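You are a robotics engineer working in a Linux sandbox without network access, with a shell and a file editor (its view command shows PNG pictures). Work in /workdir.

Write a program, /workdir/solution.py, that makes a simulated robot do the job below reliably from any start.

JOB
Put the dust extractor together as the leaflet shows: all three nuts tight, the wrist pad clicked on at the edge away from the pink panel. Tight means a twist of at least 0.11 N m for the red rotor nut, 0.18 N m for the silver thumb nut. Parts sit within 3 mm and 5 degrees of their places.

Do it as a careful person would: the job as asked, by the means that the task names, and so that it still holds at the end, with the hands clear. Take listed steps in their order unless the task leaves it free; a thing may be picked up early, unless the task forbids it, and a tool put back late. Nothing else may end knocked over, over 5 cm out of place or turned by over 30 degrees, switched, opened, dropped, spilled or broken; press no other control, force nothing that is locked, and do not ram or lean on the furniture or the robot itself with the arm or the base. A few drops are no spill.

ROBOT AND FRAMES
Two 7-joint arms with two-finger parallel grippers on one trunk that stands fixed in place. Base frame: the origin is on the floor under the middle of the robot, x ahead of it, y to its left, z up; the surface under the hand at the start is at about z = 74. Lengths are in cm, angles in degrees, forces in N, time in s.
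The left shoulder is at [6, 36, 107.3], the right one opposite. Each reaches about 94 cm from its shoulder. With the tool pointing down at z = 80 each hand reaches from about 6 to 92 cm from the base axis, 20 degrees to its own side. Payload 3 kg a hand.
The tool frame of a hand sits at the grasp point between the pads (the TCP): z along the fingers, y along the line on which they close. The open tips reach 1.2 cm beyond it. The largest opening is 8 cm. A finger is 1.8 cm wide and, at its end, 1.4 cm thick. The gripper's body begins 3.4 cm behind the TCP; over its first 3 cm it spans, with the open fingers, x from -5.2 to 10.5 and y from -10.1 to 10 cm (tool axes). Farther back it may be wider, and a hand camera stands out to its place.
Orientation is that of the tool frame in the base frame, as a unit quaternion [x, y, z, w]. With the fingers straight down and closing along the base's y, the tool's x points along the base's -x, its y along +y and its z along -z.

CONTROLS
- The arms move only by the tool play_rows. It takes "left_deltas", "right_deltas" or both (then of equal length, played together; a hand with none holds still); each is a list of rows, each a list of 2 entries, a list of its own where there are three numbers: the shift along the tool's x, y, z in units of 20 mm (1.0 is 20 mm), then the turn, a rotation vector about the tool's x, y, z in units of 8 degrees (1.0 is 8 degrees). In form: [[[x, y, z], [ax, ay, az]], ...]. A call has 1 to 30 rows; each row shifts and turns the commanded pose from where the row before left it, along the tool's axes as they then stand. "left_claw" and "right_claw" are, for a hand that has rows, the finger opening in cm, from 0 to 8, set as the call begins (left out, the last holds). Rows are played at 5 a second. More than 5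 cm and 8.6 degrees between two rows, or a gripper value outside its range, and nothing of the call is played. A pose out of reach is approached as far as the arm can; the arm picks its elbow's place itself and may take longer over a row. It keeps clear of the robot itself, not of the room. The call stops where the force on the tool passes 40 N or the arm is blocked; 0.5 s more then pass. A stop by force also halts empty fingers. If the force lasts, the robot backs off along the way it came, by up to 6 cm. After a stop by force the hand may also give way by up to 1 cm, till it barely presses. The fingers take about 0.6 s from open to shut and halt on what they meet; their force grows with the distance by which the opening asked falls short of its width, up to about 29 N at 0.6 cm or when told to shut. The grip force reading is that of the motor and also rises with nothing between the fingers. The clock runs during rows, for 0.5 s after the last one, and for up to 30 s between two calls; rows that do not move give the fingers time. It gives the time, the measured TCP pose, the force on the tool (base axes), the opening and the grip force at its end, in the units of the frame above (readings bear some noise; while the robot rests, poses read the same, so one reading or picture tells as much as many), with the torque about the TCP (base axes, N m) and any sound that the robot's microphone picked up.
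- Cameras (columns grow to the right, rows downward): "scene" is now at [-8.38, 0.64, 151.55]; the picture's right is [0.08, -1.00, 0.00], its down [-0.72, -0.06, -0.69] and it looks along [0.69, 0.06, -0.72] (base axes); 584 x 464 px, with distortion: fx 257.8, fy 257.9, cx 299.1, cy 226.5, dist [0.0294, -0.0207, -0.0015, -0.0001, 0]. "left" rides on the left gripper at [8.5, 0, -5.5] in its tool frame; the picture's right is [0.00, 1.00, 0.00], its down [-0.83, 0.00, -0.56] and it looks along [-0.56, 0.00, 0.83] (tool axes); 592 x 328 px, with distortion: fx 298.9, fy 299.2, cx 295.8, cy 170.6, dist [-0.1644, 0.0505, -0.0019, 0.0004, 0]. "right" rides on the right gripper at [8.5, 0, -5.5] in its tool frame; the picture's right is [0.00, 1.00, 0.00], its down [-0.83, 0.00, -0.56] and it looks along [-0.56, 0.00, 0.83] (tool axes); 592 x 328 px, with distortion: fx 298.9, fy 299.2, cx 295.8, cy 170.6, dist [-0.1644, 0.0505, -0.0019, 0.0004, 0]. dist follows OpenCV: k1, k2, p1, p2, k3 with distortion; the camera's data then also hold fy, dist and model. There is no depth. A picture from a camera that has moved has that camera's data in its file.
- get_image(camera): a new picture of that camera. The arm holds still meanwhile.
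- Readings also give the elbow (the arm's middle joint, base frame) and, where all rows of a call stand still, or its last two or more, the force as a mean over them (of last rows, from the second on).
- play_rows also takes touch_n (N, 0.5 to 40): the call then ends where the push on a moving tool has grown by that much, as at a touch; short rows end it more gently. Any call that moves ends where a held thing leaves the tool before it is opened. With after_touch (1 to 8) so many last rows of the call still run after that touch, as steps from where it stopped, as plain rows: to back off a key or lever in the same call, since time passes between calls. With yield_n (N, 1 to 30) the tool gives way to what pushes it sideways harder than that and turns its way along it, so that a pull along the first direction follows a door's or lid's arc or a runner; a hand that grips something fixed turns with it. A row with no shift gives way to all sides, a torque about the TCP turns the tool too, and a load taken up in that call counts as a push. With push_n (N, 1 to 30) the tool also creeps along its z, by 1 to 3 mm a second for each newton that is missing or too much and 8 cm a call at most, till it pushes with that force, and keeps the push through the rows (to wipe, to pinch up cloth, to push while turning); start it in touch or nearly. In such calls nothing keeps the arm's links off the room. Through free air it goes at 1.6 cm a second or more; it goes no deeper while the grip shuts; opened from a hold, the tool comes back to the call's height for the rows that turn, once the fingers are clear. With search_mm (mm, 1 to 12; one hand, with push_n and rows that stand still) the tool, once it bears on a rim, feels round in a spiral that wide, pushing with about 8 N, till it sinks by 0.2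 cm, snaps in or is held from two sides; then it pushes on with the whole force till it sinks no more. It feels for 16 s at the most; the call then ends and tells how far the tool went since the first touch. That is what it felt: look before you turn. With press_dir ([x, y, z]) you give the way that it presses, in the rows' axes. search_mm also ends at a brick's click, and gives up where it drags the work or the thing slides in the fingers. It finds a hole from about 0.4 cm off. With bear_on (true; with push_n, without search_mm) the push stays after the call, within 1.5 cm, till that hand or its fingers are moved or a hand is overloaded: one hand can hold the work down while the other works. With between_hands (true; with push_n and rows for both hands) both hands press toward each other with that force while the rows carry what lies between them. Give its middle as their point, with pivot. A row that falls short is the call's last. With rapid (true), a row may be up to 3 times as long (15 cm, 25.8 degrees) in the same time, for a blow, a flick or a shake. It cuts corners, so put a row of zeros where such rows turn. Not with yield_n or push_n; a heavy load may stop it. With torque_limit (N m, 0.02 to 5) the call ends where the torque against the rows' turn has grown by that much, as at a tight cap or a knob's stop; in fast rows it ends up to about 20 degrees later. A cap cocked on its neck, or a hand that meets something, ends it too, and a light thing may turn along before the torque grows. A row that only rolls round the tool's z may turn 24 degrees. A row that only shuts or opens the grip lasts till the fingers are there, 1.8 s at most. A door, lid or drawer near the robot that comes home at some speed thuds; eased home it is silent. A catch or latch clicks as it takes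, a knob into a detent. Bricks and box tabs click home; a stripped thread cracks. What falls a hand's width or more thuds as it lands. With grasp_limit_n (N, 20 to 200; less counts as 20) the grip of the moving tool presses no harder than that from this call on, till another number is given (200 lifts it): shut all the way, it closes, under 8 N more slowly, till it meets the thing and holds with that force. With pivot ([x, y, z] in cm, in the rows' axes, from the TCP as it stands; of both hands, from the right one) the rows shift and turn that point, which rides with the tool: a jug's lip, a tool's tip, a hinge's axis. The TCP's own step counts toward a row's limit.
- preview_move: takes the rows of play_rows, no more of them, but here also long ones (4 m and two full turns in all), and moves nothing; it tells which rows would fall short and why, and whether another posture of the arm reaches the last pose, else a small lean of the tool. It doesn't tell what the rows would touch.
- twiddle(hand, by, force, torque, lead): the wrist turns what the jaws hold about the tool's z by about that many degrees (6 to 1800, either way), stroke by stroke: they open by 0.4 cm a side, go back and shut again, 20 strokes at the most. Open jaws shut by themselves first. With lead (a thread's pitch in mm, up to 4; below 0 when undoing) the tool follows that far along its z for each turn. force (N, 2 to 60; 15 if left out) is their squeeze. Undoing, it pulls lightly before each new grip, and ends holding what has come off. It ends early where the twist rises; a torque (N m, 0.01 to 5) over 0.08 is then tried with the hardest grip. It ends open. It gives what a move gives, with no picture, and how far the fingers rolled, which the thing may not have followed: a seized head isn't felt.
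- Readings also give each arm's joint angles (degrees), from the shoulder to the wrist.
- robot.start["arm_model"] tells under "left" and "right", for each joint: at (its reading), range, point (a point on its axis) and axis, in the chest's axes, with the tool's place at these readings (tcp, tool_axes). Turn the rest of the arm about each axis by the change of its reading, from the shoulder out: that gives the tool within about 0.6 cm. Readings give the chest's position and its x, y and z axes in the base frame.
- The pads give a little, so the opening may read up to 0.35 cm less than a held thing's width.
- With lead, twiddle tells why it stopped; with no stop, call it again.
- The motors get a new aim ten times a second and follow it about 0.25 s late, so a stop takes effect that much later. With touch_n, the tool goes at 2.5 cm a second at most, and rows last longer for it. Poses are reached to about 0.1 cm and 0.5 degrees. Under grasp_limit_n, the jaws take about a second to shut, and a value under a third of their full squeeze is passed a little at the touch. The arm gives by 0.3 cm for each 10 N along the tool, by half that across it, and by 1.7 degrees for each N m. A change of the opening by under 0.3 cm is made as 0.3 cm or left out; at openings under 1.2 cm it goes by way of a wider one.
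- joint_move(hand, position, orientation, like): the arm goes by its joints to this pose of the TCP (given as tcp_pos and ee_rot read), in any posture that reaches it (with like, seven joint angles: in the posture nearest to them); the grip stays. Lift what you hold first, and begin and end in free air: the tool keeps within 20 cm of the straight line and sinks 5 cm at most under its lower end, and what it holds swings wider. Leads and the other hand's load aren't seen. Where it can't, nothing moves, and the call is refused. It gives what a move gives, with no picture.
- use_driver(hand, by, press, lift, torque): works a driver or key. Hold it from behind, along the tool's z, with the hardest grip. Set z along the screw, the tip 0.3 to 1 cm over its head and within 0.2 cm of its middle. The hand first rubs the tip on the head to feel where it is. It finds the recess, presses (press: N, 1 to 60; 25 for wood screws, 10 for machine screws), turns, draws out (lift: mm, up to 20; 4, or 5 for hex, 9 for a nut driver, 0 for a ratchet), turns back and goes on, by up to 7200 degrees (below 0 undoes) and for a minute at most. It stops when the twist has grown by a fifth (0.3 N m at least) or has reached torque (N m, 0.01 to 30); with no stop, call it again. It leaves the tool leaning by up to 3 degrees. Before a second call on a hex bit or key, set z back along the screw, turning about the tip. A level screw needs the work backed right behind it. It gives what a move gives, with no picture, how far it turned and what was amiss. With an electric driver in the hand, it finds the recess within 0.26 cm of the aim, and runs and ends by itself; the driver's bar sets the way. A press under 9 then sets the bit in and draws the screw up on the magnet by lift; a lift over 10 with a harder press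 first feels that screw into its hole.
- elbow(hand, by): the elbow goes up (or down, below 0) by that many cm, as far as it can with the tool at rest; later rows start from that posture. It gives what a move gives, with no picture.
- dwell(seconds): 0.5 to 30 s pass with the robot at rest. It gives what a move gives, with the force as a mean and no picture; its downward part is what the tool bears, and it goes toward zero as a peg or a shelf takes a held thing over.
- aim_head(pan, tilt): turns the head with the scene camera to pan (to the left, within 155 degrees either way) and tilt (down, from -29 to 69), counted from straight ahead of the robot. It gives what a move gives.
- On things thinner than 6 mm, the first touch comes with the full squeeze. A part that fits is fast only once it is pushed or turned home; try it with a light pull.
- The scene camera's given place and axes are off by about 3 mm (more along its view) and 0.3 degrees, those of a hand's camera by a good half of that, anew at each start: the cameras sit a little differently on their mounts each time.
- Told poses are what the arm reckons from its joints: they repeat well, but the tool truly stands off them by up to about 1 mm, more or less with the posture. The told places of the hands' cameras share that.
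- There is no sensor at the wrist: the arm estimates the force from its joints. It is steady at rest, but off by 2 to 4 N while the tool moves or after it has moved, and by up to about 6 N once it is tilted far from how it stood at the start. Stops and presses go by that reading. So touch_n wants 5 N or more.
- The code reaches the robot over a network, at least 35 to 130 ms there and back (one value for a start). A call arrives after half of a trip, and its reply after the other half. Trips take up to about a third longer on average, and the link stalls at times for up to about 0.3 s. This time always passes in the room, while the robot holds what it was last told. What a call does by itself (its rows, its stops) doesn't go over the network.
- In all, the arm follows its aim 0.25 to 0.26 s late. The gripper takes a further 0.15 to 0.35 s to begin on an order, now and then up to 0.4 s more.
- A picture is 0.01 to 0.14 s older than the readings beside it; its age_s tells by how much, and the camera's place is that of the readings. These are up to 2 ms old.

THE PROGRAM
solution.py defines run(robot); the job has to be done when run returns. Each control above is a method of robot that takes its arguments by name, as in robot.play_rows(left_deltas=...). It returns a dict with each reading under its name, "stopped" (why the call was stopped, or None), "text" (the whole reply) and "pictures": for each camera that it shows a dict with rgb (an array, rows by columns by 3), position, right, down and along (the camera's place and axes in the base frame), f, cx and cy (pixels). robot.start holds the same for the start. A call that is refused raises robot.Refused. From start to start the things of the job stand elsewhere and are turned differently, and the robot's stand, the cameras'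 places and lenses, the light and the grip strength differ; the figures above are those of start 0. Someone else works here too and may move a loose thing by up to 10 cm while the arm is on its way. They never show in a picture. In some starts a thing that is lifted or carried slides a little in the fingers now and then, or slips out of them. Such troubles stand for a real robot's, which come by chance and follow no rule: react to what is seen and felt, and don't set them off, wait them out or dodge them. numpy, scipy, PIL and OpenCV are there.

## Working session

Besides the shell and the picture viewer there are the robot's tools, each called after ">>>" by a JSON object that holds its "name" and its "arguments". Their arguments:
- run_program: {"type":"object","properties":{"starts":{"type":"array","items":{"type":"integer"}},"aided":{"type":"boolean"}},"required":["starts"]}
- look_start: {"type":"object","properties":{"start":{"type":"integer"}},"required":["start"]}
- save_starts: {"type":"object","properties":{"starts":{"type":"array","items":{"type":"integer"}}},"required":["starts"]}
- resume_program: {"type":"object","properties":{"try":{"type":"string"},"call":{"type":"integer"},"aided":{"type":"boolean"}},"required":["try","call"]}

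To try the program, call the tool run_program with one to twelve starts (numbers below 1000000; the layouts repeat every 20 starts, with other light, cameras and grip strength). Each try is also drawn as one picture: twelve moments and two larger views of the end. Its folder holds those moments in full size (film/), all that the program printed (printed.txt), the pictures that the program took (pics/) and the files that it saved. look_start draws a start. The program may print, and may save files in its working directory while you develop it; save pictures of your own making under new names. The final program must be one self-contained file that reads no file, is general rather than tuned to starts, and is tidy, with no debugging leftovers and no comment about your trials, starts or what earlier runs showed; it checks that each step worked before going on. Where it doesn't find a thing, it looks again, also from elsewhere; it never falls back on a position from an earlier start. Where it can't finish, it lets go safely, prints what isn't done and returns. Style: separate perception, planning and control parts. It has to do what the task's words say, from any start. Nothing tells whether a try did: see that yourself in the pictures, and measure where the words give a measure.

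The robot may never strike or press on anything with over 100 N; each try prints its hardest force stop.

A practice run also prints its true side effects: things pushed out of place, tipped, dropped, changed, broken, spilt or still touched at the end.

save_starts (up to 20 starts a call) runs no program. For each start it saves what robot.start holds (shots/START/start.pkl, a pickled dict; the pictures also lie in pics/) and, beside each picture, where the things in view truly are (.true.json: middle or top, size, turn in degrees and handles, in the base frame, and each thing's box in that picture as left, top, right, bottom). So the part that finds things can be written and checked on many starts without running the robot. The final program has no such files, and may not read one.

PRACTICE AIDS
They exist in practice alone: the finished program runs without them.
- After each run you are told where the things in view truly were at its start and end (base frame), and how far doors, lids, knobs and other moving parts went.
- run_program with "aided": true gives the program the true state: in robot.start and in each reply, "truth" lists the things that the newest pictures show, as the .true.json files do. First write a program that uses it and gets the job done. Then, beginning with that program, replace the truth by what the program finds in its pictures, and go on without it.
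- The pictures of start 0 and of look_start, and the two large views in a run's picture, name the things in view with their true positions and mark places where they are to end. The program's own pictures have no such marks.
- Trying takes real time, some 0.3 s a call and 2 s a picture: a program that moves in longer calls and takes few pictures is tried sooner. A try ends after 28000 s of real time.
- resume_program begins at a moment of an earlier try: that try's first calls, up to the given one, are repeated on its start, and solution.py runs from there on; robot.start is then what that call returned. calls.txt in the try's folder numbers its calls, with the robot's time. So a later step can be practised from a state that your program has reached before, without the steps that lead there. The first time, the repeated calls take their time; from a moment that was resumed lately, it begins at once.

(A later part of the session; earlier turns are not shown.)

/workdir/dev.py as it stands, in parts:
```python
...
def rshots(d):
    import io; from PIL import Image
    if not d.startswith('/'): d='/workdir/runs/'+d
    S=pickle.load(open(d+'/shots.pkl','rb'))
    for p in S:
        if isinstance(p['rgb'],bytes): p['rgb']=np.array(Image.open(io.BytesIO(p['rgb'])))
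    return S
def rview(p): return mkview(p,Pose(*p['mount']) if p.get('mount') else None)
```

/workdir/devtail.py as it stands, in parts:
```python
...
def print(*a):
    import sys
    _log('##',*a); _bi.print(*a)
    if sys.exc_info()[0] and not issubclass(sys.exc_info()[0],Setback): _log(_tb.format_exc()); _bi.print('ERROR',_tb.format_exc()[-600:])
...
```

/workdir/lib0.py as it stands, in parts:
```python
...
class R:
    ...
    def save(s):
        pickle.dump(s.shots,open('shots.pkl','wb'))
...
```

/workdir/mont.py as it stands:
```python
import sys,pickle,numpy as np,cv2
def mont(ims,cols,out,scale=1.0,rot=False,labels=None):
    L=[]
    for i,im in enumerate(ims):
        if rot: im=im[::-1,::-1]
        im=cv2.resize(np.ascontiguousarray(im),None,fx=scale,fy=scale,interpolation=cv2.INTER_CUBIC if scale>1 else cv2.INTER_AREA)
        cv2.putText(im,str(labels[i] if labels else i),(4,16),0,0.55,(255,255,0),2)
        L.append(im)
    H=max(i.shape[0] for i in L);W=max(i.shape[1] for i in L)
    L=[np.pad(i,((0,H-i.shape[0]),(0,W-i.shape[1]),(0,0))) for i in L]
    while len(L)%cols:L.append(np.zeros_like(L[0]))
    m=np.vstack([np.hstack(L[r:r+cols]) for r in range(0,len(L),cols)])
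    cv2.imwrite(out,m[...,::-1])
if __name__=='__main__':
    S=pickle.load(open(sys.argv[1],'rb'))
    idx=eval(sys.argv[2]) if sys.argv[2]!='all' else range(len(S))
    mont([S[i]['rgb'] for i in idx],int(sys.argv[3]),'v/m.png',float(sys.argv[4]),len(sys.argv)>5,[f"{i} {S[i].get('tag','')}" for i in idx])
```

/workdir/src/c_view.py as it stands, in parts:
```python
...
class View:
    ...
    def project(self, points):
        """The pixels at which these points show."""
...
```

>>> {"name": "run_program", "arguments": {"starts": [500,501,502,503,504,505,506,507,508,509]}}

```text
start 500: the program ran to its end; ended at 815 s after 463 calls; force stops 0; side effects: none; picture: runs/047_start500/film.png
truly, at the start (base frame, cm): extractor housing middle [73.3, 4.3, 78.6], turned -1.0 degrees; extractor rotor middle [52.2, 27.9, 75.7], turned 28.0 degrees; filter frame middle [73.2, 34.7, 76.2], turned -92.0 degrees; filter cartridge middle [55.7, -10.0, 76.0], turned -179.0 degrees; filter cartridge middle [56.6, -20.6, 76.0], turned -90.0 degrees; extractor grille middle [76.7, -19.7, 75.6], turned -113.0 degrees; red rotor nut middle [49.6, 40.6, 75.3], turned 105.0 degrees; silver thumb nut middle [57.9, 42.7, 75.4], turned -92.0 degrees; silver thumb nut middle [63.2, 45.8, 75.4], turned 10.0 degrees; wrist pad middle [56.6, -28.8, 75.9], turned 0.0 degrees; rotor board middle [65.2, 34.9, 74.4], turned -92.0 degrees; filter board middle [65.6, -20.0, 74.4], turned -90.0 degrees; door lever middle [23.9, 72.2, 102.1], turned to -0.0 degrees (shut 0.0, open 40.0)
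truly, at the end (base frame, cm): extractor housing middle [67.0, 5.1, 78.6], turned -5.0 degrees; filter frame middle [67.1, 5.1, 80.0], turned 175.0 degrees; filter cartridge middle [63.8, 5.3, 80.1], turned 175.0 degrees; filter cartridge middle [70.3, 4.8, 80.1], turned -5.0 degrees; extractor grille middle [67.0, 5.1, 82.2], turned -5.0 degrees; silver thumb nut middle [74.6, 4.4, 82.3], turned -158.0 degrees; silver thumb nut middle [59.4, 5.7, 82.3], turned -68.0 degrees; wrist pad middle [67.5, 10.3, 82.9], turned -5.0 degrees; rotor board middle [65.2, 34.9, 74.4], turned -92.0 degrees; filter board middle [65.6, -20.0, 74.4], turned -90.0 degrees; black powder jar middle [74.6, -44.0, 76.1], turned -90.0 degrees; purple powder jar middle [74.6, -50.5, 76.1], turned -90.0 degrees; yellow powder jar middle [81.1, -44.0, 76.1], turned -90.0 degrees; beige powder jar middle [81.1, -50.5, 76.1], turned -90.0 degrees; green lacquer bottle middle [87.6, -44.0, 77.4], turned -90.0 degrees; orange lacquer bottle middle [87.6, -50.5, 77.4], turned -90.0 degrees
truly, parts that move: door lever turns from 0 (shut) to 40 (open) degrees: -0 at the start, -0 to -0 on the way, -0 at the end
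rotor: the left hand was stopped: stopped in row 4 (left hand): the held thing left the tool; the commanded pose is now the measured one
The extractor is assembled.

start 501: the program ran to its end; ended at 905 s after 542 calls; force stops 0; side effects: none; picture: runs/047_start501/film.png
truly, at the start (base frame, cm): extractor housing middle [64.1, 0.0, 78.6], turned -9.0 degrees; extractor rotor middle [56.1, 16.6, 75.7], turned 91.0 degrees; filter frame middle [73.9, 24.2, 76.2], turned -87.0 degrees; filter cartridge middle [55.8, -21.1, 76.0], turned -87.0 degrees; filter cartridge middle [56.3, -29.9, 76.0], turned -87.0 degrees; extractor grille middle [73.6, -23.5, 75.6], turned -90.0 degrees; red rotor nut middle [50.1, 32.8, 75.3], turned -54.0 degrees; silver thumb nut middle [58.1, 30.9, 75.4], turned -87.0 degrees; silver thumb nut middle [63.6, 31.2, 75.4], turned -87.0 degrees; wrist pad middle [60.6, -39.5, 75.9], turned -105.0 degrees; rotor board middle [65.9, 23.8, 74.4], turned -87.0 degrees; filter board middle [65.2, -28.8, 74.4], turned -87.0 degrees
truly, at the end (base frame, cm): extractor housing middle [63.8, 0.1, 78.6], turned -12.0 degrees; filter frame middle [63.9, 0.1, 80.0], turned 168.0 degrees; filter cartridge middle [60.7, 0.7, 80.1], turned -12.0 degrees; filter cartridge middle [67.2, -0.5, 80.1], turned -11.0 degrees; extractor grille middle [63.9, 0.2, 82.2], turned -12.0 degrees; silver thumb nut middle [56.4, 1.7, 82.3], turned -147.0 degrees; silver thumb nut middle [71.3, -1.4, 82.3], turned -146.0 degrees; wrist pad middle [64.9, 5.3, 82.9], turned 168.0 degrees; filter board middle [65.2, -28.8, 74.4], turned -87.0 degrees; rotor board middle [65.9, 23.8, 74.4], turned -87.0 degrees; black powder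 jar middle [74.6, -54.0, 76.1], turned -90.0 degrees; door lever middle [23.8, 62.2, 102.1], turned to -0.0 degrees (shut 0.0, open 40.0); purple powder jar middle [74.6, -60.5, 76.1], turned -90.0 degrees; yellow powder jar middle [81.1, -54.0, 76.1], turned -90.0 degrees; beige powder jar middle [81.1, -60.5, 76.1], turned -90.0 degrees
truly, parts that move: door lever turns from 0 (shut) to 40 (open) degrees: -0 at the start, -0 to -0 on the way, -0 at the end
wrist pad: the right hand was stopped: stopped in row 5 (right hand): the held thing left the tool; the commanded pose is now the measured one
wrist pad: it leans and is laid flat first
The extractor is assembled.

start 502: the program ran to its end; ended at 885 s after 499 calls; force stops 0; side effects: none; picture: runs/047_start502/film.png
truly, at the start (base frame, cm): extractor housing middle [71.2, -8.0, 78.6], turned -90.0 degrees; extractor rotor middle [56.9, 15.7, 75.7], turned -11.0 degrees; filter frame middle [78.0, 16.8, 76.2], turned 2.0 degrees; filter cartridge middle [61.5, -24.7, 76.0], turned -92.0 degrees; filter cartridge middle [61.2, -33.5, 76.0], turned -92.0 degrees; extractor grille middle [80.3, -37.1, 75.6], turned -11.0 degrees; red rotor nut middle [57.6, 27.5, 75.3], turned -90.0 degrees; silver thumb nut middle [63.1, 27.5, 75.4], turned -90.0 degrees; silver thumb nut middle [68.7, 29.0, 75.4], turned 40.0 degrees; wrist pad middle [60.9, -41.7, 75.9], turned -2.0 degrees; door lever middle [28.8, 57.2, 102.1], turned to -0.0 degrees (shut 0.0, open 40.0); filter board middle [70.2, -33.2, 74.4], turned -92.0 degrees; rotor board middle [70.6, 20.0, 74.4], turned -90.0 degrees
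truly, at the end (base frame, cm): extractor housing middle [66.5, -4.2, 78.6], turned -90.0 degrees; filter frame middle [66.4, -4.2, 80.0], turned 90.0 degrees; filter cartridge middle [66.5, -0.9, 80.1], turned -90.0 degrees; filter cartridge middle [66.5, -7.5, 80.1], turned -90.0 degrees; extractor grille middle [66.5, -4.2, 82.2], turned -91.0 degrees; silver thumb nut middle [66.4, -11.8, 82.3], turned -162.0 degrees; silver thumb nut middle [66.5, 3.4, 82.3], turned -24.0 degrees; wrist pad middle [71.7, -4.2, 82.9], turned 90.0 degrees; door lever middle [28.8, 57.2, 102.1], turned to -0.0 degrees (shut 0.0, open 40.0); filter board middle [70.2, -33.2, 74.4], turned -92.0 degrees; rotor board middle [70.6, 20.0, 74.4], turned -90.0 degrees; black powder jar middle [79.6, -59.0, 76.1], turned -90.0 degrees
truly, parts that move: door lever turns from 0 (shut) to 40 (open) degrees: -0 at the start, -0 to -0 on the way, -0 at the end
frame: the left hand was stopped: stopped in row 5 (left hand): the held thing left the tool; the commanded pose is now the measured one
frame: the left hand was stopped: stopped in row 5 (left hand): the held thing left the tool; the commanded pose is now the measured one
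frame: it has moved
The extractor is assembled.

start 503: the program ran to its end; ended at 889 s after 483 calls; force stops 0; side effects: none; picture: runs/047_start503/film.png
truly, at the start (base frame, cm): extractor housing middle [62.9, -1.5, 78.6], turned 5.0 degrees; extractor rotor middle [46.6, 21.5, 75.7], turned -90.0 degrees; filter frame middle [63.6, 25.0, 76.2], turned -90.0 degrees; filter cartridge middle [46.5, -22.0, 76.0], turned -88.0 degrees; filter cartridge middle [46.7, -30.8, 76.0], turned -88.0 degrees; extractor grille middle [69.4, -32.2, 75.6], turned -93.0 degrees; red rotor nut middle [40.5, 32.2, 75.3], turned 123.0 degrees; silver thumb nut middle [48.1, 32.5, 75.4], turned -90.0 degrees; silver thumb nut middle [52.8, 36.6, 75.1], turned -32.0 degrees; wrist pad middle [46.9, -39.0, 75.9], turned 2.0 degrees; rotor board middle [55.6, 25.0, 74.4], turned -90.0 degrees; dust extractor leaflet middle [86.4, 12.2, 87.3], turned -91.0 degrees; filter board middle [55.7, -29.9, 74.4], turned -88.0 degrees
truly, at the end (base frame, cm): extractor housing middle [57.4, -1.6, 78.6], turned 0.0 degrees; filter frame middle [57.5, -1.6, 80.0], turned -180.0 degrees; filter cartridge middle [60.8, -1.7, 80.1], turned 0.0 degrees; filter cartridge middle [54.3, -1.7, 80.1], turned 0.0 degrees; extractor grille middle [57.3, -1.7, 82.2], turned 0.0 degrees; silver thumb nut middle [65.0, -1.6, 82.3], turned -154.0 degrees; silver thumb nut middle [49.8, -1.7, 82.3], turned -55.0 degrees; wrist pad middle [57.3, 3.5, 82.9], turned 0.0 degrees; filter board middle [55.7, -29.9, 74.4], turned -88.0 degrees; rotor board middle [55.6, 25.0, 74.4], turned -90.0 degrees; black powder jar middle [64.6, -54.0, 76.1], turned -90.0 degrees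; yellow powder jar middle [71.1, -54.0, 76.1], turned -90.0 degrees; purple powder jar middle [64.6, -60.5, 76.1], turned -90.0 degrees; green lacquer bottle middle [77.6, -54.0, 77.4], turned -90.0 degrees; beige powder jar middle [71.1, -60.5, 76.1], turned -90.0 degrees; orange lacquer bottle middle [77.6, -60.5, 77.4], turned -90.0 degrees
red nut: it has moved
silver nut: it leans and is laid flat first
The extractor is assembled.

start 504: the program ran to its end; ended at 781 s after 435 calls; force stops 0; side effects: none; picture: runs/047_start504/film.png
truly, at the start (base frame, cm): extractor housing middle [68.1, -9.6, 78.6], turned -136.0 degrees; extractor rotor middle [51.1, 10.1, 75.7], turned 177.0 degrees; filter frame middle [73.6, 20.0, 76.2], turned -90.0 degrees; filter cartridge middle [56.6, -26.8, 76.0], turned -90.0 degrees; filter cartridge middle [56.6, -35.6, 76.0], turned -90.0 degrees; extractor grille middle [77.0, -38.2, 75.6], turned 1.0 degrees; red rotor nut middle [50.4, 21.5, 75.3], turned -112.0 degrees; silver thumb nut middle [58.1, 27.5, 75.4], turned -90.0 degrees; silver thumb nut middle [63.6, 27.5, 75.4], turned -90.0 degrees; wrist pad middle [56.6, -43.8, 75.9], turned 0.0 degrees; filter board middle [65.6, -35.0, 74.4], turned -90.0 degrees; rotor board middle [65.6, 20.0, 74.4], turned -90.0 degrees; door lever middle [23.8, 57.2, 102.1], turned to -0.0 degrees (shut 0.0, open 40.0)
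truly, at the end (base frame, cm): extractor housing middle [66.1, -8.6, 78.6], turned -138.0 degrees; filter frame middle [66.0, -8.6, 80.0], turned -138.0 degrees; filter cartridge middle [68.5, -6.4, 80.1], turned -138.0 degrees; filter cartridge middle [63.6, -10.8, 80.1], turned -138.0 degrees; extractor grille middle [66.1, -8.6, 82.2], turned -138.0 degrees; silver thumb nut middle [60.4, -13.7, 82.3], turned -151.0 degrees; silver thumb nut middle [71.7, -3.5, 82.3], turned -146.0 degrees; wrist pad middle [69.6, -12.5, 82.9], turned 42.0 degrees; filter board middle [65.6, -35.0, 74.4], turned -90.0 degrees; rotor board middle [65.6, 20.0, 74.4], turned -90.0 degrees; door lever middle [23.8, 57.2, 102.1], turned to -0.0 degrees (shut 0.0, open 40.0); black powder jar middle [74.6, -59.0, 76.1], turned -90.0 degrees; yellow powder jar middle [81.1, -59.0, 76.1], turned -90.0 degrees; purple powder jar middle [74.6, -65.5, 76.1], turned -90.0 degrees
truly, parts that move: door lever turns from 0 (shut) to 40 (open) degrees: -0 at the start, -0 to -0 on the way, -0 at the end
The extractor is assembled.

start 505: the program ran to its end; ended at 826 s after 456 calls; force stops 0; side effects: none; picture: runs/047_start505/film.png
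truly, at the start (base frame, cm): extractor housing middle [74.4, 2.6, 78.6], turned -93.0 degrees; extractor rotor middle [56.8, 21.1, 75.7], turned -150.0 degrees; filter frame middle [73.4, 29.6, 76.2], turned -90.0 degrees; filter cartridge middle [56.0, -15.4, 76.0], turned -100.0 degrees; filter cartridge middle [56.6, -25.6, 76.0], turned -90.0 degrees; extractor grille middle [73.6, -25.0, 75.6], turned -90.0 degrees; red rotor nut middle [49.3, 37.5, 75.3], turned -143.0 degrees; silver thumb nut middle [58.0, 37.3, 75.4], turned -90.0 degrees; silver thumb nut middle [62.3, 40.3, 75.4], turned -126.0 degrees; wrist pad middle [56.6, -33.8, 75.9], turned 0.0 degrees; rotor board middle [65.4, 29.7, 74.4], turned -90.0 degrees; filter board middle [65.6, -25.0, 74.4], turned -90.0 degrees; door lever middle [23.8, 67.2, 102.1], turned to -0.0 degrees (shut 0.0, open 40.0)
truly, at the end (base frame, cm): extractor housing middle [67.3, 3.4, 78.6], turned -102.0 degrees; filter frame middle [67.2, 3.5, 80.0], turned -102.0 degrees; filter cartridge middle [66.6, 0.3, 80.1], turned -102.0 degrees; filter cartridge middle [67.9, 6.7, 80.1], turned -102.0 degrees; extractor grille middle [67.3, 3.5, 82.2], turned -102.0 degrees; silver thumb nut middle [65.7, -4.0, 82.3], turned 177.0 degrees; silver thumb nut middle [68.8, 10.8, 82.3], turned 161.0 degrees; wrist pad middle [72.3, 2.4, 82.9], turned 78.0 degrees; rotor board middle [65.4, 29.7, 74.4], turned -90.0 degrees; filter board middle [65.6, -25.0, 74.4], turned -90.0 degrees; black powder jar middle [74.6, -49.0, 76.1], turned -90.0 degrees; purple powder jar middle [74.6, -55.5, 76.1], turned -90.0 degrees; yellow powder jar middle [81.1, -49.0, 76.1], turned -90.0 degrees; door lever middle [23.8,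 67.2, 102.1], turned to -0.0 degrees (shut 0.0, open 40.0); beige powder jar middle [81.1, -55.5, 76.1], turned -90.0 degrees; green lacquer bottle middle [87.6, -49.0, 77.4], turned -90.0 degrees
truly, parts that move: door lever turns from 0 (shut) to 40 (open) degrees: -0 at the start, -0 to -0 on the way, -0 at the end
frame: it has moved
The extractor is assembled.

start 506: the program ran to its end; ended at 828 s after 468 calls; force stops 0; side effects: none; picture: runs/047_start506/film.png
truly, at the start (base frame, cm): extractor housing middle [70.3, -8.9, 78.6], turned 92.0 degrees; extractor rotor middle [50.3, 13.5, 75.7], turned -136.0 degrees; filter frame middle [73.6, 20.0, 76.2], turned -90.0 degrees; filter cartridge middle [58.4, -27.4, 76.0], turned -88.0 degrees; filter cartridge middle [56.6, -35.6, 76.0], turned -90.0 degrees; extractor grille middle [73.6, -35.0, 75.6], turned -90.0 degrees; red rotor nut middle [49.3, 26.0, 75.3], turned 63.0 degrees; silver thumb nut middle [58.1, 27.5, 75.4], turned -90.0 degrees; silver thumb nut middle [63.6, 27.5, 75.4], turned -90.0 degrees; wrist pad middle [56.6, -43.8, 75.9], turned 0.0 degrees; rotor board middle [65.6, 20.0, 74.4], turned -90.0 degrees; filter board middle [65.6, -35.0, 74.4], turned -90.0 degrees
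truly, at the end (base frame, cm): extractor housing middle [65.2, -5.0, 78.6], turned 89.0 degrees; filter frame middle [65.2, -5.1, 80.0], turned -91.0 degrees; filter cartridge middle [65.2, -8.3, 80.1], turned -91.0 degrees; filter cartridge middle [65.3, -1.8, 80.1], turned -90.0 degrees; extractor grille middle [65.1, -4.9, 82.2], turned 89.0 degrees; silver thumb nut middle [65.3, 2.6, 82.3], turned -141.0 degrees; silver thumb nut middle [65.1, -12.6, 82.3], turned -157.0 degrees; wrist pad middle [59.9, -4.9, 82.9], turned 89.0 degrees; filter board middle [65.6, -35.0, 74.4], turned -90.0 degrees; rotor board middle [65.6, 20.0, 74.4], turned -90.0 degrees; door lever middle [23.8, 57.2, 102.1], turned to -0.0 degrees (shut 0.0, open 40.0); black powder jar middle [74.6, -59.0, 76.1], turned -90.0 degrees; yellow powder jar middle [81.1, -59.0, 76.1], turned -90.0 degrees; purple powder jar middle [74.6, -65.5, 76.1], turned -90.0 degrees
truly, parts that move: door lever turns from 0 (shut) to 40 (open) degrees: -0 at the start, -0 to -0 on the way, -0 at the end
grille: it has moved
The extractor is assembled.

start 507: the program ran to its end; ended at 866 s after 472 calls; force stops 0; side effects: none; picture: runs/047_start507/film.png
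truly, at the start (base frame, cm): extractor housing middle [68.0, -7.9, 78.6], turned -178.0 degrees; extractor rotor middle [57.6, 12.9, 75.7], turned 76.0 degrees; filter frame middle [73.3, 17.7, 76.2], turned -91.0 degrees; filter cartridge middle [56.3, -24.0, 76.0], turned 170.0 degrees; filter cartridge middle [56.8, -35.4, 76.0], turned -89.0 degrees; extractor grille middle [76.2, -38.5, 75.6], turned 3.0 degrees; red rotor nut middle [53.5, 29.6, 75.0], turned 10.0 degrees; silver thumb nut middle [57.9, 25.4, 75.4], turned -91.0 degrees; silver thumb nut middle [63.4, 25.3, 75.4], turned -91.0 degrees; wrist pad middle [57.0, -43.6, 75.9], turned 1.0 degrees; filter board middle [65.8, -34.7, 74.4], turned -89.0 degrees; door lever middle [23.9, 57.2, 102.1], turned to -0.0 degrees (shut 0.0, open 40.0); rotor board middle [65.3, 17.8, 74.4], turned -91.0 degrees
truly, at the end (base frame, cm): extractor housing middle [63.1, -5.8, 78.6], turned 177.0 degrees; filter frame middle [63.1, -5.7, 80.0], turned 176.0 degrees; filter cartridge middle [66.4, -6.0, 80.1], turned 176.0 degrees; filter cartridge middle [59.8, -5.6, 80.1], turned -4.0 degrees; extractor grille middle [63.2, -5.7, 82.2], turned 177.0 degrees; silver thumb nut middle [55.6, -5.3, 82.3], turned -153.0 degrees; silver thumb nut middle [70.7, -6.2, 82.3], turned -150.0 degrees; wrist pad middle [62.8, -10.9, 82.9], turned -3.0 degrees; filter board middle [65.8, -34.7, 74.4], turned -89.0 degrees; rotor board middle [65.3, 17.8, 74.4], turned -91.0 degrees; door lever middle [23.9, 57.2, 102.1], turned to -0.0 degrees (shut 0.0, open 40.0); black powder jar middle [74.6, -59.0, 76.1], turned -90.0 degrees; yellow powder jar middle [81.1, -59.0, 76.1], turned -90.0 degrees; purple powder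 jar middle [74.6, -65.5, 76.1], turned -90.0 degrees
truly, parts that move: door lever turns from 0 (shut) to 40 (open) degrees: -0 at the start, -0 to -0 on the way, -0 at the end
rotor: it has moved
red nut: it leans and is laid flat first
The extractor is assembled.

start 508: the program ran to its end; ended at 943 s after 498 calls; force stops 0; side effects: none; picture: runs/047_start508/film.png
truly, at the start (base frame, cm): extractor housing middle [52.2, 3.9, 78.6], turned -54.0 degrees; extractor rotor middle [37.7, 27.3, 75.7], turned 128.0 degrees; filter frame middle [58.3, 30.2, 76.2], turned -92.0 degrees; filter cartridge middle [42.2, -15.0, 76.0], turned -91.0 degrees; filter cartridge middle [42.5, -25.1, 76.0], turned -80.0 degrees; extractor grille middle [59.0, -23.6, 75.6], turned -91.0 degrees; red rotor nut middle [34.1, 42.1, 75.1], turned 144.0 degrees; silver thumb nut middle [43.0, 38.1, 75.4], turned -92.0 degrees; silver thumb nut middle [48.5, 37.9, 75.4], turned -92.0 degrees; wrist pad middle [41.8, -32.0, 75.9], turned -1.0 degrees; rotor board middle [50.3, 30.4, 74.4], turned -92.0 degrees; filter board middle [51.0, -23.4, 74.4], turned -91.0 degrees; dust extractor leaflet middle [84.8, 7.6, 87.3], turned -101.0 degrees
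truly, at the end (base frame, cm): extractor housing middle [51.7, 4.5, 78.6], turned -56.0 degrees; filter frame middle [51.7, 4.4, 80.0], turned -56.0 degrees; filter cartridge middle [49.9, 7.1, 80.1], turned -56.0 degrees; filter cartridge middle [53.5, 1.7, 80.1], turned -56.0 degrees; extractor grille middle [51.7, 4.5, 82.2], turned -56.0 degrees; silver thumb nut middle [55.9, -1.9, 82.3], turned -167.0 degrees; silver thumb nut middle [47.4, 10.8, 82.3], turned -155.0 degrees; wrist pad middle [56.0, 7.4, 82.9], turned 124.0 degrees; rotor board middle [50.3, 30.4, 74.4], turned -92.0 degrees; black powder jar middle [59.6, -49.0, 76.1], turned -90.0 degrees; filter board middle [51.0, -23.4, 74.4], turned -91.0 degrees; yellow powder jar middle [66.1, -49.0, 76.1], turned -90.0 degrees; purple powder jar middle [59.6, -55.5, 76.1], turned -90.0 degrees; green lacquer bottle middle [72.6, -49.0, 77.4], turned -90.0 degrees; beige powder jar middle [66.1, -55.5, 76.1], turned -90.0 degrees; orange lacquer bottle middle [72.6, -55.5, 77.4], turned -90.0 degrees
red nut: it leans and is laid flat first
wrist pad: it has moved
The extractor is assembled.

start 509: the program ran to its end; ended at 775 s after 444 calls; force stops 0; side effects: none; picture: runs/047_start509/film.png
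truly, at the start (base frame, cm): extractor housing middle [67.2, 2.6, 78.6], turned 90.0 degrees; extractor rotor middle [59.6, 24.7, 75.7], turned -2.0 degrees; filter frame middle [78.6, 30.0, 76.2], turned -90.0 degrees; filter cartridge middle [62.7, -15.7, 76.0], turned -91.0 degrees; filter cartridge middle [62.6, -24.5, 76.0], turned -91.0 degrees; extractor grille middle [81.9, -26.7, 75.6], turned 88.0 degrees; red rotor nut middle [55.5, 37.5, 75.3], turned 135.0 degrees; silver thumb nut middle [63.1, 37.5, 75.4], turned -90.0 degrees; silver thumb nut middle [68.6, 37.5, 75.4], turned -90.0 degrees; wrist pad middle [67.3, -34.4, 75.9], turned 45.0 degrees; rotor board middle [70.6, 30.0, 74.4], turned -90.0 degrees; door lever middle [28.9, 67.2, 102.1], turned to -0.0 degrees (shut 0.0, open 40.0); filter board middle [71.6, -24.1, 74.4], turned -91.0 degrees
truly, at the end (base frame, cm): extractor housing middle [67.0, 4.4, 78.6], turned 84.0 degrees; filter frame middle [67.0, 4.4, 80.0], turned -96.0 degrees; filter cartridge middle [67.4, 7.7, 80.1], turned -96.0 degrees; filter cartridge middle [66.7, 1.1, 80.1], turned -96.0 degrees; extractor grille middle [67.0, 4.4, 82.2], turned 84.0 degrees; silver thumb nut middle [67.8, 11.9, 82.3], turned -143.0 degrees; silver thumb nut middle [66.3, -3.2, 82.3], turned -157.0 degrees; wrist pad middle [61.8, 5.0, 82.9], turned 84.0 degrees; rotor board middle [70.6, 30.0, 74.4], turned -90.0 degrees; filter board middle [71.6, -24.1, 74.4], turned -91.0 degrees; black powder jar middle [79.6, -49.0, 76.1], turned -90.0 degrees; door lever middle [28.9, 67.2, 102.1], turned to -0.0 degrees (shut 0.0, open 40.0); purple powder jar middle [79.6, -55.5, 76.1], turned -90.0 degrees; yellow powder jar middle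 [86.1, -49.0, 76.1], turned -90.0 degrees
truly, parts that move: door lever turns from 0 (shut) to 40 (open) degrees: -0 at the start, -0 to -0 on the way, -0 at the end
cartridge: it has moved
The extractor is assembled.
```

View /workdir/runs/047_start505/film.png

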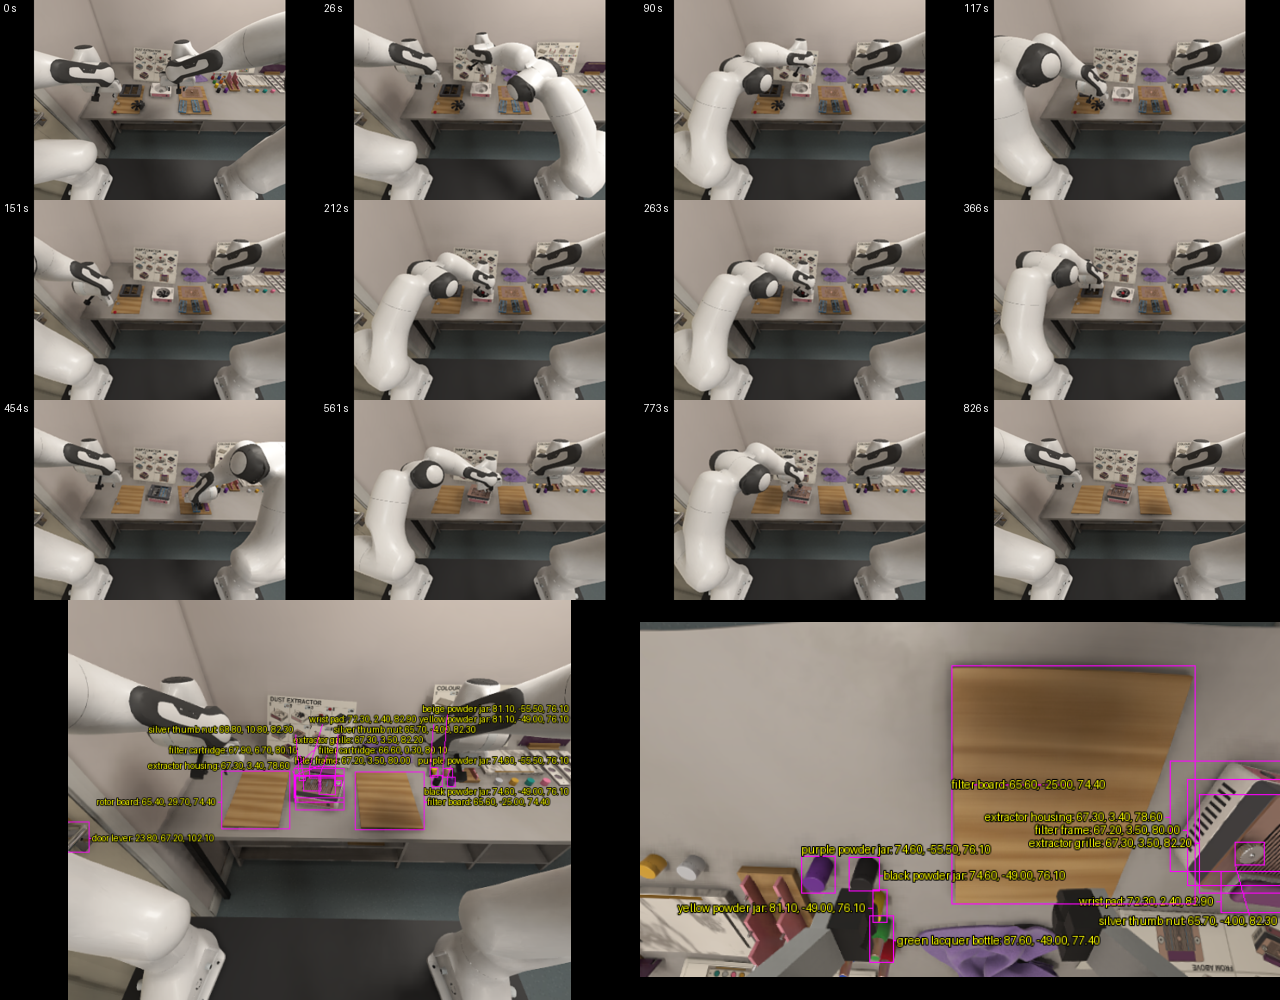

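```bash
cd /workdir && cp solution.py old/final_047.py && ls runs/047_start505 runs/047_start505/film && ls runs/047_start505/pics | wc -l && df -h /workdir | tail -1
```

```text
runs/047_start505:
calls.txt
film
film.png
pics
printed.txt
solution.py

runs/047_start505/film:
00_0s.png
01_26s.png
02_90s.png
03_117s.png
04_151s.png
05_212s.png
06_263s.png
07_366s.png
08_454s.png
09_561s.png
10_773s.png
11_826s.png
146
/dev/vda        252G  8.1G   74G  10% /
```

```bash
cd /workdir && cat dev.py | head -80; grep -n "located\|best_grasp\|##\|DROP" runs/046_start420/log.txt | sed -n '14,60p' | cut -c1-210
```

```text
import pickle,glob,numpy as np,cv2,sys
cv2.setNumThreads(1)
from mont import mont
for f in sorted(glob.glob('/workdir/src/[a-g]_*.py')): exec(compile(open(f).read(),f,'exec'))
def shots(s): return pickle.load(open(f'/workdir/data/{s}/shots.pkl','rb'))
def toolof(p):
    h=p['cam']; st=p['state']
    return Pose(st[h+'_tcp_pos'],Rotation.from_quat(st[h+'_ee_rot']).as_matrix())
def mkview(p,mount=None):
    v=View(p,toolof(p),p['state'][p['cam']+'_gripper_width'],mount or Pose()); v.raw=p; return v
def tpose(t): return Pose.level([*t['centre'][:2],t['foot_top_z'][0]],t['yaw'])
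def things(s): return pickle.load(open(f'/workdir/data/{s}/things.pkl','rb'))
def named(L,n): return [t for t in L if t['name']==n]
def overlay(v,items,scale=2,crop=None,mask=True):
    im=v.raw['rgb'].copy()
    if mask: im[v.free==0]=(im[v.free==0]*0.7+np.array([0,0,70])).astype(np.uint8)
    im=cv2.resize(im,None,fx=scale,fy=scale,interpolation=cv2.INTER_CUBIC)
    allp=[]
    for e,pose in items:
        P,uv,n=v.trace(e.placed(pose))
        if len(P)==0: continue
        off,cl=v.nearest_edges(uv,n,3); allp.append(uv)
        for a,b,o,c in zip(uv,n,off,cl):
            t=np.array([b[1],-b[0]])*0.8
            col=(0,255,0) if abs(o)<1 and c>0.5 else (255,255,0) if c>0.5 else (255,0,255)
            f=lambda q:tuple(np.round(((q+0.5)*scale-0.5)*16).astype(int).tolist())
            cv2.line(im,f(a-t),f(a+t),col,1,cv2.LINE_AA,4)
    if crop and allp:
        c=((np.concatenate(allp).min(0)+np.concatenate(allp).max(0))/2*scale).astype(int); k=int(crop*scale)
        im=np.pad(im,((k,k),(k,k),(0,0)))[c[1]:c[1]+2*k,c[0]:c[0]+2*k]
    return np.ascontiguousarray(im[::-1,::-1])
def ps(p): return '(%.2f %.2f %.2f y%.2f t%.2f)'%(*p.p,p.yaw,p.tilt)
def rshots(d):
    import io; from PIL import Image
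    if not d.startswith('/'): d='/workdir/runs/'+d
    S=pickle.load(open(d+'/shots.pkl','rb'))
    for p in S:
        if isinstance(p['rgb'],bytes): p['rgb']=np.array(Image.open(io.BytesIO(p['rgb'])))
    return S
def rview(p): return mkview(p,Pose(*p['mount']) if p.get('mount') else None)
156: 190.0 ## rotor: it slipped out of the fingers
179: 213.8   located (57.54 14.04 73.99 y-116.4 t0.0) T[57.6 13.9 74.0 y-14 t0]
181: 213.8    best_grasp (57.54 14.04 73.99 y-116.4 t0.0) T[57.6 13.9 74.0 y-14 t0] heading -24 lean 0 open 5.0 drawback 0 crowd 0 strain 1 
185: 221.3    best_grasp (57.54 14.03 74.00 y-116.4 t0.0) T[57.6 13.9 74.0 y-14 t0] heading -24 lean 0 open 5.0 drawback 0 crowd 0 strain 1 
194: 236.2 DROP rotor dist 9.5
195: 236.2 ## rotor: it slipped out of the fingers
223: 261.1   located (58.23 10.49 74.00 y171.0 t0.0) T[58.2 10.4 74.0 y-35 t0]
225: 261.1    best_grasp (58.23 10.49 74.00 y171.0 t0.0) T[58.2 10.4 74.0 y-35 t0] heading -24 lean 0 open 5.0 drawback 0 crowd 0 strain 2 
229: 268.2    best_grasp (58.23 10.48 74.00 y171.0 t0.0) T[58.2 10.4 74.0 y-35 t0] heading -24 lean 0 open 5.0 drawback 0 crowd 0 strain 2 
257: 297.7   located (49.54 40.74 74.80 y0.0 t0.0) T[49.6 40.6 74.8 y105 t0]
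258: 297.7    best_grasp (49.54 40.74 74.80 y0.0 t0.0) T[49.6 40.6 74.8 y105 t0] heading 6 lean 0 open 4.0 drawback 0 crowd 0 strain 0 
262: 301.7    best_grasp (49.55 40.72 74.80 y-0.1 t0.0) T[49.6 40.6 74.8 y105 t0] heading 6 lean 0 open 4.0 drawback 0 crowd 0 strain 0 
271: 319.1 DROP red nut dist 8.6
272: 319.1 ## red nut: it slipped out of the fingers
295: 343.6   located (67.25 13.67 74.00 y-0.3 t0.0) T[67.3 13.6 74.0 y75 t0]
297: 343.6 ## red nut: the hand needs more room for it
324: 372.6   located (67.25 13.69 74.00 y-0.0 t0.0) T[67.3 13.6 74.0 y75 t0]
325: 372.6    best_grasp (67.25 13.69 74.00 y-0.0 t0.0) T[67.3 13.6 74.0 y75 t0] heading -84 lean 0 open 4.0 drawback 0 crowd 18 strain 64 6.2s
329: 382.1    best_grasp (67.24 13.67 74.01 y0.1 t0.0) T[67.3 13.6 74.0 y75 t0] heading -84 lean 0 open 4.0 drawback 0 crowd 18 strain 64 6.2s
339: 404.1 DROP red nut dist 0.2
340: 404.1 ## red nut: it slipped out of the fingers
368: 429.5   located (77.98 4.17 75.71 y131.6 t19.4) T[78.2 3.9 75.2 y150 t19]
370: 429.5    best_grasp (77.98 4.17 75.71 y131.6 t19.4) T[78.2 3.9 75.2 y150 t19] heading -178 lean 25 open 4.0 drawback 257 crowd 1362 strain 154 24.6s
375: 463.1 ## red nut: the left hand falls short of its aim
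400: 484.0   located (77.96 4.17 75.75 y-109.3 t19.2) T[78.2 3.9 75.2 y150 t19]
401: 484.0    best_grasp (77.96 4.17 75.75 y-109.3 t19.2) T[78.2 3.9 75.2 y150 t19] heading 155 lean 6 open 3.3 drawback 402 crowd 1213 strain 181 23.7s
406: 519.8    best_grasp (77.96 4.17 75.74 y-109.4 t19.1) T[78.2 3.9 75.2 y150 t19] heading 155 lean 6 open 3.3 drawback 402 crowd 1212 strain 181 24.3s
411: 550.7 ## red nut: the fingers came down on something
436: 575.9   located (77.99 4.16 75.67 y-68.0 t19.2) T[78.2 3.9 75.2 y150 t19]
437: 575.9    best_grasp (77.99 4.16 75.67 y-68.0 t19.2) T[78.2 3.9 75.2 y150 t19] heading 155 lean 6 open 3.3 drawback 255 crowd 1507 strain 181 23.9s
444: 612.1    best_grasp (77.99 4.16 75.69 y-68.0 t19.3) T[78.2 3.9 75.2 y150 t19] heading 155 lean 6 open 3.3 drawback 255 crowd 1505 strain 181 22.3s
449: 640.9 ## red nut: the fingers came down on something
474: 666.3   located (77.98 4.16 75.73 y-13.0 t19.3) T[78.2 3.9 75.2 y150 t19]
475: 666.3    best_grasp (77.98 4.16 75.73 y-13.0 t19.3) T[78.2 3.9 75.2 y150 t19] heading 144 lean 2 open 3.3 drawback 256 crowd 1510 strain 192 22.9s
480: 701.8    best_grasp (77.98 4.16 75.73 y-13.0 t19.4) T[78.2 3.9 75.2 y150 t19] heading 144 lean 2 open 3.3 drawback 256 crowd 1508 strain 192 22.0s
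485: 730.2 ## red nut: the fingers came down on something
510: 755.5   located (77.99 4.17 75.72 y171.6 t19.4) T[78.2 3.9 75.2 y150 t19]
511: 755.5    best_grasp (77.99 4.17 75.72 y171.6 t19.4) T[78.2 3.9 75.2 y150 t19] heading -178 lean 24 open 4.0 drawback 258 crowd 1360 strain 154 23.2s
516: 787.2 ## red nut: the left hand falls short of its aim
541: 807.5   located (77.99 4.16 75.71 y42.2 t19.1) T[78.2 3.9 75.2 y150 t19]
542: 807.5    best_grasp (77.99 4.16 75.71 y42.2 t19.1) T[78.2 3.9 75.2 y150 t19] heading -84 lean 19 open 4.0 drawback 0 crowd 1466 strain 454 23.3s
546: 837.9 ## red nut: the left hand falls short of its aim
571: 858.2   located (77.97 4.16 75.72 y-165.0 t19.5) T[78.2 3.9 75.2 y150 t19]
572: 858.2    best_grasp (77.97 4.16 75.72 y-165.0 t19.5) T[78.2 3.9 75.2 y150 t19] heading 155 lean 6 open 3.3 drawback 402 crowd 1215 strain 181 23.3s
577: 894.0    best_grasp (77.97 4.17 75.72 y-165.0 t19.5) T[78.2 3.9 75.2 y150 t19] heading 155 lean 6 open 3.3 drawback 402 crowd 1232 strain 181 21.6s
582: 922.2 ## red nut: the fingers came down on something
586: 930.4 ## Not done: red nut
```

```bash
cd /workdir && grep -n "located\|best_grasp\|##\|DROP\|find red" runs/046_start423/log.txt | cut -c1-210; grep -h "left the tool\|slipped out" runs/0[3-4][0-9]_*/printed.txt | cut -d: -f1 | sort | uniq -c
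```

```text
54:  58.5    find red nut 0.80(40.56 32.08 74.77 y-0.0 t3.3) 0.40(64.47 -61.15 74.09 y-1.1 t46.2) 2.1s
74:  95.3   located (46.60 21.44 74.79 y12.7 t0.0) T[46.6 21.5 74.8 y-90 t0]
75:  95.3    best_grasp (46.60 21.44 74.79 y12.7 t0.0) T[46.6 21.5 74.8 y-90 t0] heading -18 lean 0 open 5.0 drawback 0 crowd 0 strain 2 
79:  99.2    best_grasp (46.61 21.45 74.79 y12.7 t0.0) T[46.6 21.5 74.8 y-90 t0] heading -18 lean 0 open 5.0 drawback 0 crowd 0 strain 2 
108: 136.3    find red nut 0.75(40.51 32.13 74.76 y-0.3 t1.8) 
109: 136.3   located (40.50 32.10 74.80 y-0.3 t0.0) T[40.5 32.2 74.8 y123 t0]
110: 136.3    best_grasp (40.50 32.10 74.80 y-0.3 t0.0) T[40.5 32.2 74.8 y123 t0] heading -6 lean 0 open 4.0 drawback 0 crowd 0 strain 0 
114: 140.2    best_grasp (40.52 32.14 74.80 y-0.3 t0.0) T[40.5 32.2 74.8 y123 t0] heading -6 lean 0 open 4.0 drawback 0 crowd 0 strain 0 
127: 164.4 DROP red nut dist 0.3
128: 164.4 ## red nut: it slipped out of the fingers
147: 180.2    find red nut 0.37(62.39 2.59 75.06 y-51.2 t19.9) 4.1s
158: 195.8    find red nut 0.33(62.43 2.63 75.14 y-12.6 t18.5) 2.4s
159: 195.8 ## red nut: it is not where it was
192: 229.2    find red nut  18.5s
217: 271.5    find red nut 0.40(62.20 2.77 75.16 y0.3 t50.6) 4.2s
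226: 284.8    find red nut 0.49(62.41 2.49 75.48 y-163.4 t38.6) 2.4s
227: 284.8   located (62.41 2.49 75.48 y-163.2 t38.5) T[62.6 2.7 74.4 y44 t41]
229: 284.8    best_grasp (62.41 2.49 75.48 y-163.2 t38.5) T[62.6 2.7 74.4 y44 t41] heading 163 lean 25 open 4.0 drawback 167 crowd 664 strain 128 18.4s
233: 313.8    best_grasp (62.41 2.50 75.46 y-162.9 t38.5) T[62.6 2.7 74.4 y44 t41] heading 163 lean 25 open 4.0 drawback 167 crowd 654 strain 128 19.7s
241: 339.9 ## red nut: the fingers came down on something
257: 356.2    find red nut  2.9s
258: 356.2 ## red nut: it is not where it was
291: 388.4    find red nut 0.45(64.35 -61.08 74.19 y-54.5 t44.0) 18.7s
309: 426.6    find red nut  3.6s
310: 426.6 ## red nut: it is not where it was
342: 460.4    find red nut 0.33(65.34 -62.20 76.16 y-126.3 t43.2) 19.2s
367: 502.7    find red nut 0.50(62.55 2.48 75.36 y-0.9 t37.6) 4.1s
376: 515.9    find red nut 0.35(62.61 2.58 75.05 y-99.3 t15.2) 2.5s
377: 515.9 ## red nut: it is not where it was
413: 553.8    find red nut 0.38(64.60 -60.72 74.04 y-0.3 t34.5) 19.4s
431: 592.0    find red nut  3.3s
432: 592.0 ## red nut: it is not where it was
465: 626.1    find red nut  17.3s
490: 668.4    find red nut 0.36(62.54 2.69 74.90 y-111.0 t19.1) 3.9s
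499: 681.3    find red nut 0.49(62.53 2.45 75.42 y102.7 t36.5) 2.2s
500: 681.3   located (62.52 2.45 75.42 y102.8 t37.0) T[62.7 2.6 74.4 y42 t40]
502: 681.3    best_grasp (62.52 2.45 75.42 y102.8 t37.0) T[62.7 2.6 74.4 y42 t40] heading -176 lean 11 open 3.3 drawback 272 crowd 586 strain 149 18.3s
506: 710.1    best_grasp (62.52 2.45 75.43 y102.9 t37.0) T[62.7 2.6 74.4 y42 t40] heading -176 lean 11 open 3.3 drawback 272 crowd 596 strain 149 17.2s
511: 733.7 ## red nut: the fingers came down on something
526: 749.8    find red nut 0.39(62.44 2.52 75.44 y-3.9 t35.8) 2.4s
536: 762.9    find red nut 0.32(62.38 2.28 75.36 y3.8 t46.2) 2.4s
537: 762.9 ## red nut: it is not where it was
569: 793.7    find red nut 0.45(64.47 -61.10 74.09 y-0.7 t45.8) 18.0s
587: 832.0    find red nut  3.4s
588: 832.0 ## red nut: it is not where it was
592: 839.2 ## Not done: red nut
      2 While clearing the hand
     23 cartridge
     10 frame
     18 grille
     12 red nut
     13 rotor
     32 silver nut
     21 wrist pad
```

```bash
cd /workdir && python3 - <<'E'
import glob,re,numpy as np
n=0
for d in sorted(glob.glob('runs/0[0-9][0-9]_start*')):
    try: L=open(d+'/log.txt').read().split('\n')
    except: continue
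    if any('DROP' in l or 'FLIP' in l for l in L): continue
    if not any('assembled' in l for l in L): pass
    n+=1
    H=None
    for i,l in enumerate(L):
        m=re.search(r'track_level (housing|frame|grille) \(([-\d.]+) ([-\d.]+)',l)
        if m: H=np.array([float(m[2]),float(m[3])])
        if '##' in l and ('left the tool' in l or 'slipped out' in l):
            for j in range(i,max(i-6,0),-1):
                m=re.search(r' p \[([-\d.]+), ([-\d.]+), ([-\d.]+)\]',L[j])
                if m: break
            if m and H is not None:
                p=np.array([float(m[1]),float(m[2])])
                print(d[5:],l.split('##')[1].split(':')[0],'dist to housing %.1f z %s'%(np.linalg.norm(p-H),m[3]))
print(n)
E
```

```text
020_start3  rotor dist to housing 19.2 z 86.81
020_start3  cartridge dist to housing 3.2 z 84.3
024_start10  frame dist to housing 9.6 z 87.04
024_start2  rotor dist to housing 22.0 z 78.67
024_start2  silver nut dist to housing 18.9 z 86.22
024_start3  rotor dist to housing 19.2 z 87.17
024_start6  frame dist to housing 27.5 z 87.0
024_start6  silver nut dist to housing 25.3 z 86.21
024_start6  silver nut dist to housing 16.5 z 86.23
024_start8  red nut dist to housing 36.3 z 82.66
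024_start8  red nut dist to housing 11.9 z 86.11
028_start3  frame dist to housing 17.9 z 86.98
028_start8  silver nut dist to housing 18.0 z 86.23
029_start100  red nut dist to housing 9.7 z 86.19
029_start114  rotor dist to housing 22.3 z 87.16
029_start114  rotor dist to housing 22.2 z 78.62
029_start114  silver nut dist to housing 31.6 z 86.23
031_start102  grille dist to housing 14.9 z 86.44
031_start102  silver nut dist to housing 31.7 z 85.9
044_start403  silver nut dist to housing 26.3 z 86.24
044_start403  silver nut dist to housing 19.6 z 86.25
044_start403  While clearing the hand dist to housing 37.3 z 81.15
044_start406  cartridge dist to housing 23.4 z 87.43
044_start409  grille dist to housing 35.3 z 86.43
045_start410  red nut dist to housing 16.3 z 86.15
045_start410  grille dist to housing 24.6 z 86.45
045_start412  rotor dist to housing 18.0 z 87.11
045_start412  frame dist to housing 14.4 z 87.05
045_start412  grille dist to housing 25.0 z 86.46
045_start415  silver nut dist to housing 34.8 z 77.77
045_start415  silver nut dist to housing 9.8 z 86.26
045_start417  wrist pad dist to housing 38.0 z 86.37
045_start417  wrist pad dist to housing 38.1 z 86.23
045_start419  cartridge dist to housing 17.1 z 87.43
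045_start419  silver nut dist to housing 35.0 z 84.3
111
```

```bash
cd /workdir && export OMP_NUM_THREADS=1 OPENBLAS_NUM_THREADS=1 && python3 - <<'E'
from dev import *
from PIL import Image
ims=[]
for d,pick in (('046_start420',None),('046_start423',None)):
    S=rshots(d)
    idx=[i for i,p in enumerate(S) if p['tag'].startswith('calibrate')][:1]+[i for i,p in enumerate(S) if p['tag'].startswith('inspect red')][-1:]+[i for i,p in enumerate(S) if p['tag'].startswith('locate red')][-2:-1]
    for i in idx:
        p=S[i]; v=rview(p); H=[q for q in S if q['housing']][-1]['housing'] if p['housing'] is None else p['housing']
        c=v.project(np.array(H[0])+[0,0,3]).astype(int); k=130
        im=np.pad(p['rgb'],((k,k),(k,k),(0,0)))[c[1]:c[1]+2*k,c[0]:c[0]+2*k]
        ims.append(cv2.resize(im[::-1,::-1],(420,420),interpolation=cv2.INTER_CUBIC))
Image.fromarray(np.vstack([np.hstack(ims[:3]),np.hstack(ims[3:])])).save('/tmp/w.png')
E
```

```text
Traceback (most recent call last):
  File "<stdin>", line 11, in <module>
cv2.error: OpenCV(4.12.0) /io/opencv/modules/imgproc/src/resize.cpp:4208: error: (-215:Assertion failed) !ssize.empty() in function 'resize'
```

View /tmp/w.png

```text
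The path /tmp/w.png does not exist. Please provide a valid path.
```

```bash
cd /workdir && export OMP_NUM_THREADS=1 OPENBLAS_NUM_THREADS=1 && python3 - <<'E'
from dev import *
from PIL import Image
ims=[]
for d,pick in (('046_start420',None),('046_start423',None)):
    S=rshots(d)
    idx=[i for i,p in enumerate(S) if p['tag'].startswith('calibrate')][1:2]+[i for i,p in enumerate(S) if p['tag'].startswith('inspect red')][-1:]
    for i in idx:
        ims.append(S[i]['rgb'][::-1,::-1])
Image.fromarray(np.vstack([np.hstack(ims[:2]),np.hstack(ims[2:])])).save('/tmp/w.png')
E
```

```text
(no output)
```

View /tmp/w.png

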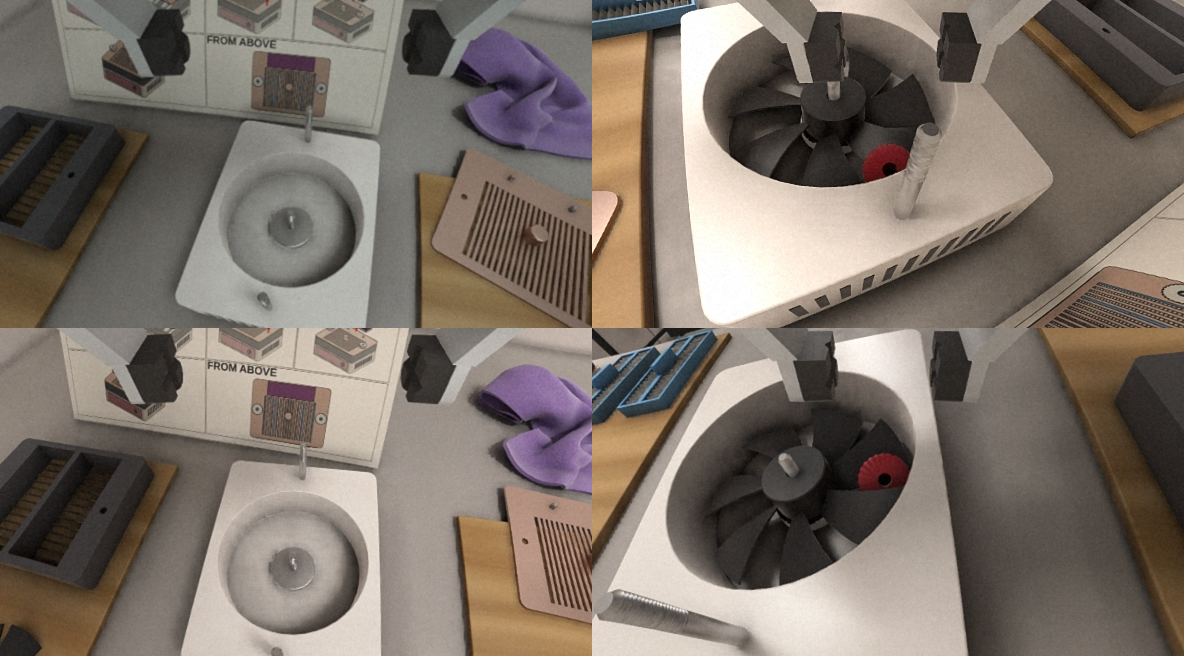

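```bash
cd /workdir && ./mk && cat S
```

```text
#!/bin/bash
# S run : brief summary
for d in runs/$1_start*; do python3 - $d <<'P'
import sys,re
L=open(sys.argv[1]+'/log.txt').read().split('\n')
f=[float(m[1]) for l in L for m in [re.search(r' find \D+ (\d\.\d\d)',l)] if m]
tw=[float(m[1]) for l in L for m in [re.search(r'twist (\S+)',l)] if m]
ey=[float(m[1]) for l in L if re.search(r' c\d+ l ',l) for m in [re.search(r' ey (\S+)',l)] if m]
ag=[float(m[1]) for l in L for m in [re.search(r'judge .* sup (\S+)',l)] if m]
tr=[float(m[1]) for l in L for m in [re.search(r'track_\w+ .*\) (\d\.\d\d) ',l)] if m]
print(sys.argv[1][5:],'find<',sorted(f)[:3],'tw',[t for t in tw if t>0.08],'ey',max(ey),'judge<',sorted(ag)[:2],'track<',sorted(tr)[:2],'surveys',sum('> survey' in l for l in L),'locates',sum('located' in l for l in L),'shots',sum('shot' in l for l in L))
P
done
```

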